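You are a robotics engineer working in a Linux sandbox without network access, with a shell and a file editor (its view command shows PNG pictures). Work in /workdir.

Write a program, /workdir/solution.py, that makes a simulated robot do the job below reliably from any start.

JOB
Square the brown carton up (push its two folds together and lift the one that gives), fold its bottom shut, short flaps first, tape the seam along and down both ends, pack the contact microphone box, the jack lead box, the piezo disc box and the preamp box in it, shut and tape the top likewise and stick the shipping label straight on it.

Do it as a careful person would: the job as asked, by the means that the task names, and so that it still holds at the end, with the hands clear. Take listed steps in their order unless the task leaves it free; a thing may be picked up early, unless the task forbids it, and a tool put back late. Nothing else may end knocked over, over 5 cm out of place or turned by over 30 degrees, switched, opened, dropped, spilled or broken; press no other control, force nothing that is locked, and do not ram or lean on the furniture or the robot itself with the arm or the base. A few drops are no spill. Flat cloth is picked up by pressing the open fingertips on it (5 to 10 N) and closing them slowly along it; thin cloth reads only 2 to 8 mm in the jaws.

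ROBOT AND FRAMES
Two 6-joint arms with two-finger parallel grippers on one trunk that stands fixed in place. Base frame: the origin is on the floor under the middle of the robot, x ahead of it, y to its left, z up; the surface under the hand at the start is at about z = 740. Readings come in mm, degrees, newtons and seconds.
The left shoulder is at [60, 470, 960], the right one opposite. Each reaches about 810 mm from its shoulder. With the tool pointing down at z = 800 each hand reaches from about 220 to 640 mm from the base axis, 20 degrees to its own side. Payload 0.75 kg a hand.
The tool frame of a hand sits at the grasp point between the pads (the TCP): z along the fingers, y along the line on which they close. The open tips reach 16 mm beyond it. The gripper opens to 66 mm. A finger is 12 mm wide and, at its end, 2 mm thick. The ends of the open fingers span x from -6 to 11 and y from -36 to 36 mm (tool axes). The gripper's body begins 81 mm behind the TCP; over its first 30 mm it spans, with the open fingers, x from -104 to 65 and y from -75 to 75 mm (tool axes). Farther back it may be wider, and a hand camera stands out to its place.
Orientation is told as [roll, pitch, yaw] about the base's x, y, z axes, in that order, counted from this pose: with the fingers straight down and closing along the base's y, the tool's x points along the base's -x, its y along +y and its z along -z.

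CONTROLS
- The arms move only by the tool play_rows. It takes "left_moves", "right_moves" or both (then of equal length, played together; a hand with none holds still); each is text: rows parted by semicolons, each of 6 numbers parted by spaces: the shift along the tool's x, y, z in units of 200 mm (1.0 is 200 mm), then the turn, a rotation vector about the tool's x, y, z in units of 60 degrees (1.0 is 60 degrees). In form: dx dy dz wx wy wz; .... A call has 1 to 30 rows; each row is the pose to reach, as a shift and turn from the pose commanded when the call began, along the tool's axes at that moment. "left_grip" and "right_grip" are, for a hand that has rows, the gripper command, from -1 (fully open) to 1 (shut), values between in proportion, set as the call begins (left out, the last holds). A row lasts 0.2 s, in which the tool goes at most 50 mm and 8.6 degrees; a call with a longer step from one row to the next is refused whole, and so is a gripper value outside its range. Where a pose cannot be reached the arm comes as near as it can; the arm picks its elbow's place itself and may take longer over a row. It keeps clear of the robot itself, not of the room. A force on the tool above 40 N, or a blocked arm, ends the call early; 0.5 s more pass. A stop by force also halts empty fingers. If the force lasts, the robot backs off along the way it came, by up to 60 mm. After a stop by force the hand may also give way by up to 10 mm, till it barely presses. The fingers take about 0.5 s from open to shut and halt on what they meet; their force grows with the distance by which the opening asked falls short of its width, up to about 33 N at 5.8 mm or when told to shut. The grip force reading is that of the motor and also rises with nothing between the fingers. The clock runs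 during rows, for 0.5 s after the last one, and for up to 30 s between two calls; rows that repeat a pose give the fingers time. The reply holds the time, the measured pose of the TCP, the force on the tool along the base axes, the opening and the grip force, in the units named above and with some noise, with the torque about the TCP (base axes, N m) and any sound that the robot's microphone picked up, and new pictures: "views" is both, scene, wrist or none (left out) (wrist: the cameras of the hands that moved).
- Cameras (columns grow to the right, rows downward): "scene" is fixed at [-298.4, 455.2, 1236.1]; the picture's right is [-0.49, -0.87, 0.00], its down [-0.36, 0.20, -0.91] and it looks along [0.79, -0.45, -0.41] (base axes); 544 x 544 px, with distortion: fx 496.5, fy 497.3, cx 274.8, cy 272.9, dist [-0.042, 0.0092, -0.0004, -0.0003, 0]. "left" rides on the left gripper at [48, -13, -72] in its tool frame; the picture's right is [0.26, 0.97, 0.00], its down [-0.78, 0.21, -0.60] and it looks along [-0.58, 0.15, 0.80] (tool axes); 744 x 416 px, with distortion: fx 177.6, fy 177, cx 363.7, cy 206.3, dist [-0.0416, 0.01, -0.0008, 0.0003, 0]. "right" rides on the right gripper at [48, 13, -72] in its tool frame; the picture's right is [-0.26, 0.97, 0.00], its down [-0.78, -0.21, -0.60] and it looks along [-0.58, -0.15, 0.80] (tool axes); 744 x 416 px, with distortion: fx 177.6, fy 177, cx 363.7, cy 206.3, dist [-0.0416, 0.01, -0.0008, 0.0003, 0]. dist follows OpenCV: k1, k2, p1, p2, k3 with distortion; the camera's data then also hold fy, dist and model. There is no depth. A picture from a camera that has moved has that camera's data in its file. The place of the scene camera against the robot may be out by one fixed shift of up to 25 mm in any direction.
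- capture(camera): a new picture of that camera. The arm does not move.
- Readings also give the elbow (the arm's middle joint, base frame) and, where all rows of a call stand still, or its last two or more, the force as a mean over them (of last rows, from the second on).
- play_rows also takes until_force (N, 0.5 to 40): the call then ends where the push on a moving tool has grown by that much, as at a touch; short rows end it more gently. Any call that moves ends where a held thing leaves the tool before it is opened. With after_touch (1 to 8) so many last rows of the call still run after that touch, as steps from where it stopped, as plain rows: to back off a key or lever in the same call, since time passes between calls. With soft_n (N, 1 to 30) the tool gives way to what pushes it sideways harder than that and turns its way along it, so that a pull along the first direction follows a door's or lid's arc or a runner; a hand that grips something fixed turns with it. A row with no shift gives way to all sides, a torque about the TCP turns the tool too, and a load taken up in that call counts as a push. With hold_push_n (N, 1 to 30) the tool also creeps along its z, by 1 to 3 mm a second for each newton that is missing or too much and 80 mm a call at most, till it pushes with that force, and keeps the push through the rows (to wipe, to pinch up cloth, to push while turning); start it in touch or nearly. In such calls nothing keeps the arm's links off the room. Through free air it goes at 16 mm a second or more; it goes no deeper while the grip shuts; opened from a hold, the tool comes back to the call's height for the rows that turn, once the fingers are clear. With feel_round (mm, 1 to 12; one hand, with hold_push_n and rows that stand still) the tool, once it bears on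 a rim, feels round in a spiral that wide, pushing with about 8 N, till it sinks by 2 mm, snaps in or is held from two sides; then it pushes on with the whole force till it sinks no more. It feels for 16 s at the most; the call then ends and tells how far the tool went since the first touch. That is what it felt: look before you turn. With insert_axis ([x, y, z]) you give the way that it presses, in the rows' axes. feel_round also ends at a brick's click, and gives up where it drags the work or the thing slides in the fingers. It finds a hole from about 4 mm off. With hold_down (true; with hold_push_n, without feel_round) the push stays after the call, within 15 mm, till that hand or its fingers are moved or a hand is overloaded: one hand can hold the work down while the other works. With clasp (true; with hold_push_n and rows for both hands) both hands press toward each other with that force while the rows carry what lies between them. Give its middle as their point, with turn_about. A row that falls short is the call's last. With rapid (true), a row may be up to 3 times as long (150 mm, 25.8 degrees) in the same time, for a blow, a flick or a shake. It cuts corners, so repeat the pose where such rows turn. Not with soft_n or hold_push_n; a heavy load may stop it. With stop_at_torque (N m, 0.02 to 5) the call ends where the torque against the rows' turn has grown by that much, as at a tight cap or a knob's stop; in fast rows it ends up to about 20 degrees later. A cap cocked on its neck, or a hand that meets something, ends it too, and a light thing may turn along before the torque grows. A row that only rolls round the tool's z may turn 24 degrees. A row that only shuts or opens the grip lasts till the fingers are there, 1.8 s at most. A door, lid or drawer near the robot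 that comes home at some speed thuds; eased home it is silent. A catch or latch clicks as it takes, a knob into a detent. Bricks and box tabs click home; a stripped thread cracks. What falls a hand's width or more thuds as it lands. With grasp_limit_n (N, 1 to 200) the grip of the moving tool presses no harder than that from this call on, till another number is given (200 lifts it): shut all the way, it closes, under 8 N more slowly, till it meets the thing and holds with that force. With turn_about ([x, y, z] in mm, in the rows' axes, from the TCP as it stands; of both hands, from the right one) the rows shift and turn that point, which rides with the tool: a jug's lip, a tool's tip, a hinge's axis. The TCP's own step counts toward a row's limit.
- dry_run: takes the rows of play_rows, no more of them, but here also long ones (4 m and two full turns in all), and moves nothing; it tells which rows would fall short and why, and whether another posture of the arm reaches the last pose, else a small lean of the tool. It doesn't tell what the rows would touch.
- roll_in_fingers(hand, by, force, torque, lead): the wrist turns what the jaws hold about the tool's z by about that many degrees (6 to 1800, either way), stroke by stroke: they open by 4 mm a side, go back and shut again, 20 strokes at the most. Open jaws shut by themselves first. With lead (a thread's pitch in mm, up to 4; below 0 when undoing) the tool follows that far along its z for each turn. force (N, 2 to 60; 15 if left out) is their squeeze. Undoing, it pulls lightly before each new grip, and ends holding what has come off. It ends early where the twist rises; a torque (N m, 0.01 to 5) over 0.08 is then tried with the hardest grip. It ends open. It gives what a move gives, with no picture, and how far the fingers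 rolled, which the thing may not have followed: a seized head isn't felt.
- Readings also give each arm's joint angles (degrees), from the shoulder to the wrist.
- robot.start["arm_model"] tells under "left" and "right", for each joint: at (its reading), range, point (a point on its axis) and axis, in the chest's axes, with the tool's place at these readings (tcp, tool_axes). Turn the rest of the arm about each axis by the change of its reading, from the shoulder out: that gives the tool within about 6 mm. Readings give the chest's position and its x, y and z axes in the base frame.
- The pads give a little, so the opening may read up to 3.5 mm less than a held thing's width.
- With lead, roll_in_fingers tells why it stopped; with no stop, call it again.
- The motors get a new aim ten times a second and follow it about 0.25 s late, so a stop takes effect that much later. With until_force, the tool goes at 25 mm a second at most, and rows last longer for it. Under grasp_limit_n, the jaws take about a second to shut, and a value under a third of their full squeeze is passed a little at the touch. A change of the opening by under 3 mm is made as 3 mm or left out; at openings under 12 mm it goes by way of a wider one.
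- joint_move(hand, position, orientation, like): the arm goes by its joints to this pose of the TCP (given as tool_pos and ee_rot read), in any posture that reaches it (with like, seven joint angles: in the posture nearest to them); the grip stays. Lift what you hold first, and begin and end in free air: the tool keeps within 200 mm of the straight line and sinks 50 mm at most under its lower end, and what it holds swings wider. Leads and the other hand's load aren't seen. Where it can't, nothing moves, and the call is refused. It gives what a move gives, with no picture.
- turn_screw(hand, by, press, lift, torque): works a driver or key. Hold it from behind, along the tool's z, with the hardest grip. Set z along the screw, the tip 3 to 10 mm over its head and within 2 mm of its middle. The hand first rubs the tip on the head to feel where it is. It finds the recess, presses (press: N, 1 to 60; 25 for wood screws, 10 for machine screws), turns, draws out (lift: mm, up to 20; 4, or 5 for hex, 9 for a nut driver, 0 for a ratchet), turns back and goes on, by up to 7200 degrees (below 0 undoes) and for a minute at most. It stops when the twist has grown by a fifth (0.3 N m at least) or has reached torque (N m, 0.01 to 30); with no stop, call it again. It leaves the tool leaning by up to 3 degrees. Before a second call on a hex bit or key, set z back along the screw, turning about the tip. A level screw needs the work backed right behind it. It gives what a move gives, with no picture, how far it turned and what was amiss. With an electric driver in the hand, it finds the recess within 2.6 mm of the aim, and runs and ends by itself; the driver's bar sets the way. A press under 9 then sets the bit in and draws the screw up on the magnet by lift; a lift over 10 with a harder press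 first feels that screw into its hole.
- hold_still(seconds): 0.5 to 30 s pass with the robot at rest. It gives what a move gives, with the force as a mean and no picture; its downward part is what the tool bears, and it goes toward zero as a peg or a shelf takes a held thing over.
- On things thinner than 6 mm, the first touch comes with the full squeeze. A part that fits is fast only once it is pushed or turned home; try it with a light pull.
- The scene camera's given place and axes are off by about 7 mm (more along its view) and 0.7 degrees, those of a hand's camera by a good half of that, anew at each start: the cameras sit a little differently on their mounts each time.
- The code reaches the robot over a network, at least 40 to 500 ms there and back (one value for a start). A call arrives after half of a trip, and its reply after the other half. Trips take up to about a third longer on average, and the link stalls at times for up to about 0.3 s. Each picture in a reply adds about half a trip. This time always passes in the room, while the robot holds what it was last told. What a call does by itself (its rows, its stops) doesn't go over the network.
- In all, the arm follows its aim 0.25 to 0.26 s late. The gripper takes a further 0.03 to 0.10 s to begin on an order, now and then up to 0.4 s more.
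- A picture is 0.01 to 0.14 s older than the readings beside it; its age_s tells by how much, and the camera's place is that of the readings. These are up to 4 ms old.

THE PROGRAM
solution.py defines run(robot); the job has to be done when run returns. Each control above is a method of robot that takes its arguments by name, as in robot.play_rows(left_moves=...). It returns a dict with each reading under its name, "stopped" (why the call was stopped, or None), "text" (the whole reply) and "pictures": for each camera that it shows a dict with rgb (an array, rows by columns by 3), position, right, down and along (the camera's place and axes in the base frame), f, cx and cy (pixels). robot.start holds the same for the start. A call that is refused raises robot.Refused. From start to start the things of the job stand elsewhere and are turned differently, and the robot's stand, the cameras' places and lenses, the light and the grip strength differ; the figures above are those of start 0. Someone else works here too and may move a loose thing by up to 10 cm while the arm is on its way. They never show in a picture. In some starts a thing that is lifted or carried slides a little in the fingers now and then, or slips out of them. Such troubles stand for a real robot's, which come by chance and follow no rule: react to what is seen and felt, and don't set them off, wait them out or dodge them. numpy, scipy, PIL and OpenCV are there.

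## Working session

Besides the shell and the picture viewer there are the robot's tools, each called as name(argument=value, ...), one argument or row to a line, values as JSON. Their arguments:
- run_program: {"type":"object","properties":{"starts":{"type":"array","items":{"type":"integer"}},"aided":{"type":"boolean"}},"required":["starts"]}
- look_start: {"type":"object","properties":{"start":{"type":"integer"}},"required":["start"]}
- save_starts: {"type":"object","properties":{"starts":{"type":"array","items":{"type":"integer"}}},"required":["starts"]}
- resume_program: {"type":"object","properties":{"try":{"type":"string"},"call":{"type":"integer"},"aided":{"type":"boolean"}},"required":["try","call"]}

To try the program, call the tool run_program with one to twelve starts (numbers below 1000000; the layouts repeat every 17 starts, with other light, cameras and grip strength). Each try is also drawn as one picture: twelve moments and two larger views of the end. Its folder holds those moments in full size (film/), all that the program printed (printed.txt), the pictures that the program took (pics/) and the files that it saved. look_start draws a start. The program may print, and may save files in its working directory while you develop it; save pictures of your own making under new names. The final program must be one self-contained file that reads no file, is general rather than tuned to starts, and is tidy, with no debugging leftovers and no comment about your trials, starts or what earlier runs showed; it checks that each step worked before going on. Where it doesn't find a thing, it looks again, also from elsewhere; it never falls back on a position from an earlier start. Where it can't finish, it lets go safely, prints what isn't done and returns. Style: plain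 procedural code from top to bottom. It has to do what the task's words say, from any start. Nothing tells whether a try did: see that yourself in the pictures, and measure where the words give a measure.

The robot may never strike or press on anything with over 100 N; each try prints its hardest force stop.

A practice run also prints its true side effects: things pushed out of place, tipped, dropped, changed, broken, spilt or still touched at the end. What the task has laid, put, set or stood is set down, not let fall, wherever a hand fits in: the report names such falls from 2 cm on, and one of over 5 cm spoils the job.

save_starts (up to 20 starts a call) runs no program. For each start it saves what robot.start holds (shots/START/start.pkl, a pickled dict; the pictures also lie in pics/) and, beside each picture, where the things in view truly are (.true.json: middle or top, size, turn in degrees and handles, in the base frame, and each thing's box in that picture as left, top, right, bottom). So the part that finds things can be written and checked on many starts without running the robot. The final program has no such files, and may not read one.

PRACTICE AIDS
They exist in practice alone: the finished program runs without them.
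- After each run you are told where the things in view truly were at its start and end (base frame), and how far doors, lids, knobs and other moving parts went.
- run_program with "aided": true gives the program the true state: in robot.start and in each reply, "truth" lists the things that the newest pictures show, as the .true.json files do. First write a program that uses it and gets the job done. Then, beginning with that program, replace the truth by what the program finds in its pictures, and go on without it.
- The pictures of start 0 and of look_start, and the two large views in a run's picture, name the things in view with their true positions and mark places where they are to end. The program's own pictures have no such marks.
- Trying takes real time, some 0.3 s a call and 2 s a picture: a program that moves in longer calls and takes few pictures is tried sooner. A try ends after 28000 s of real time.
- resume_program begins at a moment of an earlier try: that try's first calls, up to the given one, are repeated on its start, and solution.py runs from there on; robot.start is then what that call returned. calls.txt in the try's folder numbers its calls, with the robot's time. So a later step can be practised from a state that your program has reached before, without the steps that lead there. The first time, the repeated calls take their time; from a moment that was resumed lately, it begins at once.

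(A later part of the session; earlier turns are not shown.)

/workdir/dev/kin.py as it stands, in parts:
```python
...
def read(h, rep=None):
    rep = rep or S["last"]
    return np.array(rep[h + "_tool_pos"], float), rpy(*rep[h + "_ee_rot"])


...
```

View /workdir/v/m.png

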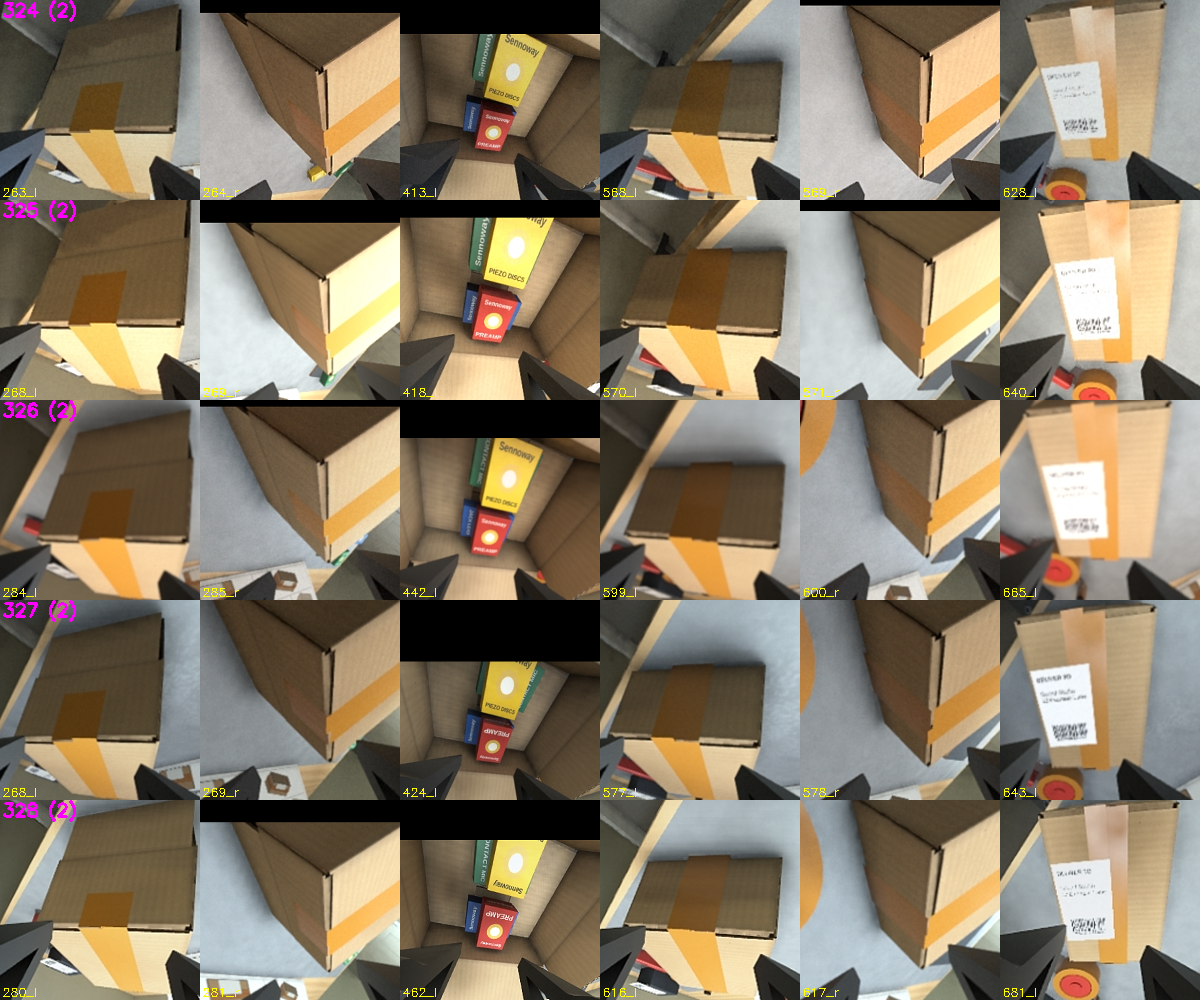

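```bash
cd /workdir && python3 - <<'E'
import glob, os
for d in sorted(glob.glob('runs/123_start*')+glob.glob('runs/124_start*')):
    fs = sorted(glob.glob(d + "/pics/*.png"), key=lambda f: int(os.path.basename(f).split("_")[0]))
    s=''.join(f.split('_')[-1][0] for f in fs)
    print(d[-3:], len(fs), s[50:])
    print('   ', open(d+'/printed.txt').read().strip()[-200:])
E
head -5 runs/124_start328/calls.txt; grep -ciE "left the tool|thud|slip" runs/12[34]_start*/calls.txt
```

```text
312 189 slrslrsrsrsrsrssrsrssrsssslrslrslrslrslrslrslslslslslrrslrlslslrrslrlslslrrslrlslslrrslrlrslrslrslrsrsrsrsrssrsrssrsssslrslrslrsrsrslslslrs
    The carton is packed, taped and labelled.
313 189 slrslrsrsrsrsrssrssrsssslrslrslrslrslrslrslslslrrslrlslslrrslrlslslrrslrlslslrrslrlrslrslrslrslrslrsrsrsrsrssrsrssrsssslrslrslrsrsrslslslrs
    The carton is packed, taped and labelled.
314 194 slrslrsrsrsrsrssrssrsssslrslrslrslrslrslrslslslrrslrlslslrrslrlslslrrslrlslslrrslrlrslrslrslrslrslrsrsrsrsrssrsrsrssrssrsssslrslrslrsrsrslslslrs
    The carton is packed, taped and labelled.
315 187 slrslrsrsrsrsrssrssrsssslrslrslrslrslrslrslslslrrslrlslslrrslrlslslrrslrlslslrrslrlrslrslrslrslrslrsrsrsrsrssrssrsssslrslrslrsrsrslslslrs
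    The carton is packed, taped and labelled.
316 191 slrslrsrsrsrsrssrsrssrsssslrslrslrslrslrslrslslslrrslrlslslrrslrlslslslrrslrlslslrrslrlrslrslrslrslrslrsrsrsrsrssrssrsssslrslrslrsrsrslslslrs
    The carton is packed, taped and labelled.
317 204 slrslrsrsrsrsrssrssrsssslrslrslrslrslrslrslslslrrslrlslslrrslrlslslrrslrlslslrrslrlrslrslrslrsrsrsrsrssrssrsssslrslsrsrsrssrssrsssslrslrslrslrsrsrslslslrs
    The carton is packed, taped and labelled.
318 197 slrslrsrsrsrsrssrssrssssrsrsrsrsrslrslrslrslrslrslrslslslrrslrlslslrrslrlslslrrslrlslslrrslrlrslrslrslrslrslrsrsrsrsrssrssrsssslrslrslrsrsrslslslrs
    The carton is packed, taped and labelled.
319 193 slrslrslrslrsrsrsrsrssrssrsssslrslrslrslrslrslrslslslrrslrlslslrrslrlslslrrslrlslslrrslrlrslrslrslrslrslrsrsrsrsrssrssrsssslrslrslrsrsrslslslrs
    The carton is packed, taped and labelled.
320 193 slrslrslrslrsrsrsrsrssrssrsssslrslrslrslrslrslrslslslrrslrlslslrrslrlslslrrslrlslslrrslrlrslrslrslrslrslrsrsrsrsrssrssrsssslrslrslrsrsrslslslrs
    The carton is packed, taped and labelled.
321 193 slrslrslrslrsrsrsrsrssrssrsssslrslrslrslrslrslrslslslrrslrlslslrrslrlslslrrslrlslslrrslrlrslrslrslrslrslrsrsrsrsrssrssrsssslrslrslrsrsrslslslrs
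    The carton is packed, taped and labelled.
322 181 slrslrsrsrsrsrssrssrsssslrslrslrslrslrslrslslslrrslrlslslrrslrlslslrrslrlslslrrslrlrslrslrslrsrsrsrsrssrssrsssslrslrslrsrsrslslslrs
    The carton is packed, taped and labelled.
323 181 slrslrsrsrsrsrssrssrsssslrslrslrslrslrslrslslslrrslrlslslrrslrlslslrrslrlslslrrslrlrslrslrslrsrsrsrsrssrssrsssslrslrslrsrsrslslslrs
    The carton is packed, taped and labelled.
324 187 slrslrsrsrsrsrssrssrsssslrslrslrslrslrslrslslslrrslrlslslrrslrlslslrrslrlslslrrslrlrslrslrslrslrslrsrsrsrsrssrssrsssslrslrslrsrsrslslslrs
    The carton is packed, taped and labelled.
325 187 slrslrsrsrsrsrssrssrsssslrslrslrslrslrslrslslslrrslrlslslrrslrlslslrrslrlslslrrslrlrslrslrslrslrslrsrsrsrsrssrssrsssslrslrslrsrsrslslslrs
    The carton is packed, taped and labelled.
326 187 slrslrsrsrsrsrssrssrsssslrslrslrslrslrslrslslslrrslrlslslrrslrlslslrrslrlslslrrslrlrslrslrslrslrslrsrsrsrsrssrssrsssslrslrslrsrsrslslslrs
    The carton is packed, taped and labelled.
327 187 slrslrsrsrsrsrssrssrsssslrslrslrslrslrslrslslslrrslrlslslrrslrlslslrrslrlslslrrslrlrslrslrslrslrslrsrsrsrsrssrssrsssslrslrslrsrsrslslslrs
    The carton is packed, taped and labelled.
328 199 slrslrsrsrsrsrssrsrssrsssslrslrslrslrslrslrslslslrrslrlslslslrrslrlslslrrslrlslslslslrrslrlrslrslrslrslrslrsrsrsrsrsrsrssrssrsssslrslrslrsrsrslslslrs
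    The carton is packed, taped and labelled.
1 0.8 s joint_move
2 1.6 s joint_move
3 7.3 s play_rows
4 7.4 s capture
5 11.6 s play_rows
runs/123_start312/calls.txt:0
runs/123_start313/calls.txt:0
runs/123_start314/calls.txt:0
runs/123_start315/calls.txt:0
runs/123_start316/calls.txt:0
runs/123_start317/calls.txt:0
runs/123_start318/calls.txt:0
runs/123_start319/calls.txt:0
runs/123_start320/calls.txt:0
runs/123_start321/calls.txt:0
runs/123_start322/calls.txt:0
runs/123_start323/calls.txt:0
runs/124_start324/calls.txt:0
runs/124_start325/calls.txt:0
runs/124_start326/calls.txt:0
runs/124_start327/calls.txt:0
runs/124_start328/calls.txt:0
```

```bash
cd /workdir && python3 - <<'E'
import glob, os, cv2, numpy as np
d='runs/124_start328'
fs = sorted(glob.glob(d + "/pics/*.png"), key=lambda f: int(os.path.basename(f).split("_")[0]))
n=lambda f:int(os.path.basename(f).split("_")[0])
print([os.path.basename(f)[:5] for f in fs if 315<n(f)<575])
def mont(sel,name,cols=4,w=372,h=208):
    ts=[]
    for f in sel:
        im=cv2.imread(f)
        if 'scene' in f: im=im[140:444]
        t=cv2.resize(im,(w,h),interpolation=cv2.INTER_AREA); cv2.putText(t,os.path.basename(f)[:5],(2,14),0,0.5,(0,255,255),1); ts.append(t)
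    while len(ts)%cols: ts.append(ts[0]*0)
    cv2.imwrite(name,np.vstack([np.hstack(ts[i:i+cols]) for i in range(0,len(ts),cols)]))
mont([f for f in fs if 345<n(f)<465 and 'right' not in f],'v/m1.png')
mont([f for f in fs if 515<n(f)<580 and 'left' not in f],'v/m2.png')
E
sed -n 355,465p runs/124_start328/calls.txt | awk '{printf "%s:%s:%s  ", $1,$2,substr($4,1,4)}'
```

```text
['320_l', '321_r', '322_s', '326_l', '327_s', '332_l', '333_s', '341_l', '342_r', '343_r', '344_s', '353_l', '354_r', '356_l', '357_s', '360_l', '361_s', '364_l', '365_s', '377_l', '378_r', '379_r', '380_s', '389_l', '390_r', '392_l', '393_s', '396_l', '397_s', '409_l', '410_r', '411_r', '412_s', '420_l', '421_r', '423_l', '424_s', '426_l', '427_s', '436_l', '437_s', '439_l', '440_s', '450_l', '451_r', '452_r', '453_s', '462_l', '463_r', '467_l', '468_r', '469_s', '471_l', '472_r', '473_s', '480_l', '481_r', '482_s', '484_l', '485_r', '486_s', '494_l', '495_r', '496_s', '501_l', '502_r', '503_s', '524_r', '525_s', '527_r', '528_s', '531_r', '532_s', '541_r', '542_s', '545_r', '546_s', '553_r', '554_s', '555_s', '559_r', '560_s', '562_s', '572_r', '573_s']
355:654.0:play  356:656.1:play  357:656.1:capt  358:656.2:capt  359:659.5:play  360:659.5:capt  361:659.6:capt  362:665.1:play  363:666.1:play  364:666.1:capt  365:666.2:capt  366:668.0:play  367:670.2:play  368:672.9:play  369:675.1:play  370:675.9:join  371:681.2:play  372:686.6:play  373:692.0:play  374:693.0:play  375:693.9:play  376:694.9:play  377:694.9:capt  378:695.0:capt  379:695.5:capt  380:695.6:capt  381:698.8:play  382:699.8:play  383:700.7:play  384:703.1:play  385:704.4:play  386:706.4:play  387:708.7:play  388:708.8:capt  389:708.9:capt  390:714.7:play  391:714.8:capt  392:714.9:capt  393:718.0:play  394:718.0:capt  395:718.1:capt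  396:719.8:play  397:720.7:play  398:722.7:play  399:725.4:play  400:728.4:play  401:729.1:play  402:729.9:join  403:732.5:play  404:732.5:capt  405:732.6:capt  406:735.7:play  407:735.8:capt  408:735.9:capt  409:737.5:play  410:738.5:play  411:740.4:play  412:743.2:play  413:745.3:play  414:746.1:join  415:752.1:play  416:757.8:play  417:758.8:play  418:758.8:capt  419:758.9:capt  420:759.1:capt  421:759.2:capt  422:762.5:play  423:763.5:play  424:764.4:play  425:765.4:play  426:767.5:play  427:768.8:play  428:770.8:play  429:772.8:play  430:772.8:capt  431:772.9:capt  432:773.7:join  433:777.9:play  434:782.1:play  435:782.1:capt  436:782.4:capt  437:782.5:capt  438:788.5:play  439:788.5:capt  440:788.6:capt  441:788.7:capt  442:795.2:play  443:796.8:play  444:801.6:play  445:803.8:play  446:807.2:play  447:812.4:play  448:812.4:capt  449:812.5:capt  450:812.6:capt  451:819.8:play  452:819.9:capt  453:820.0:capt  454:820.1:capt  455:826.4:play  456:828.1:play  457:833.2:play  458:834.0:play  459:835.3:play  460:838.7:play  461:843.9:play  462:843.9:capt  463:844.0:capt  464:844.1:capt  465:849.5:play  
```

View /workdir/v/m1.png

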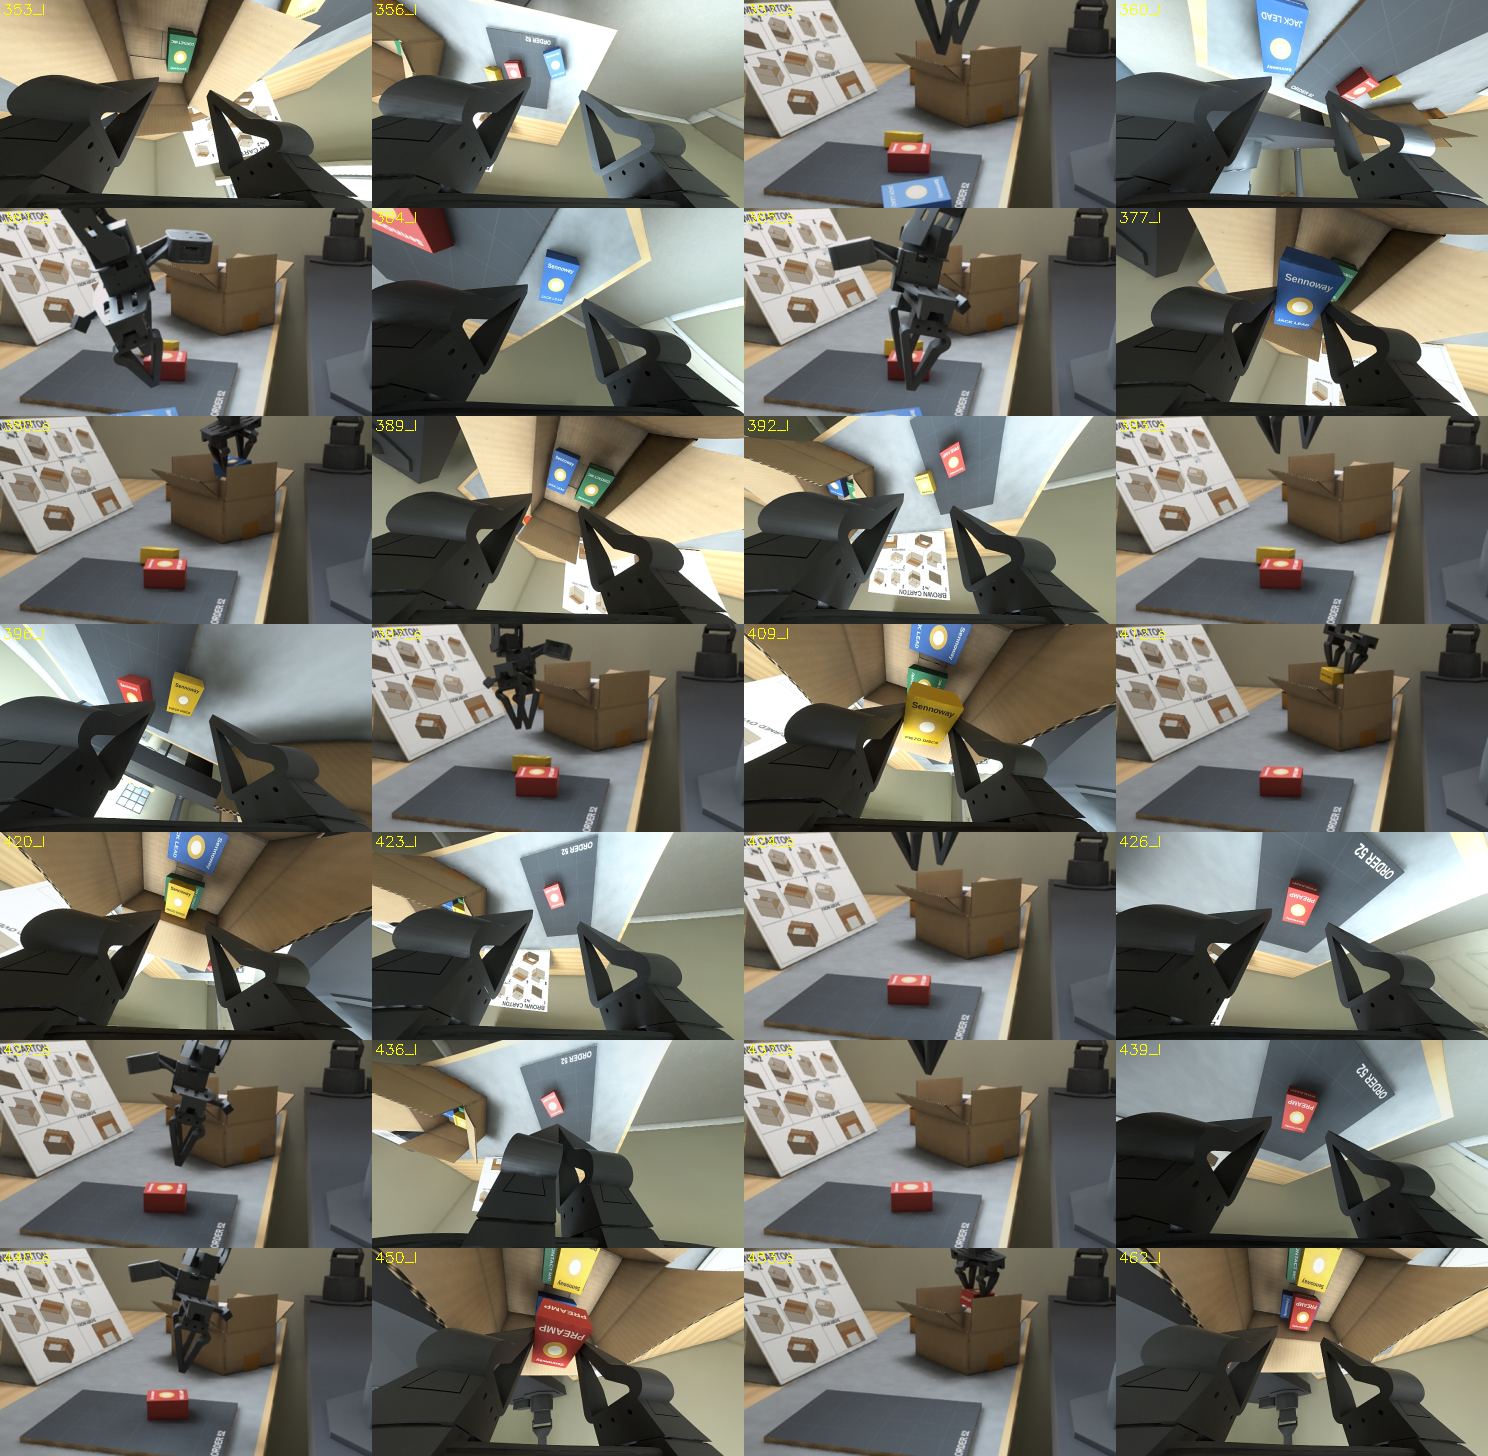

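View /workdir/v/m2.png

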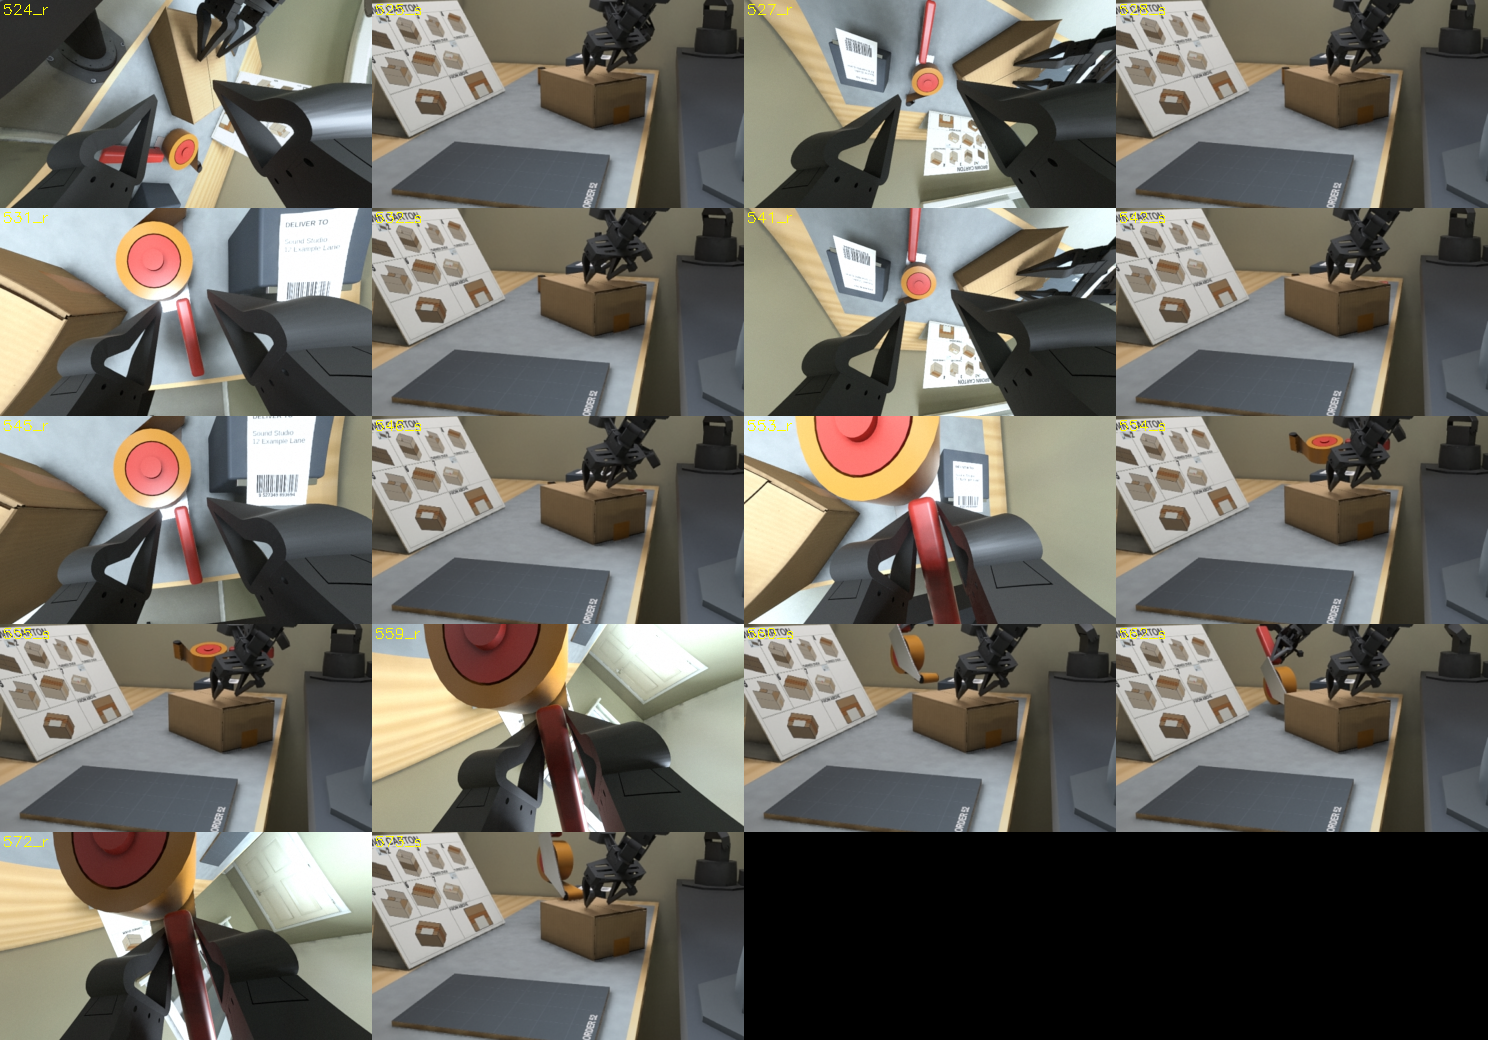

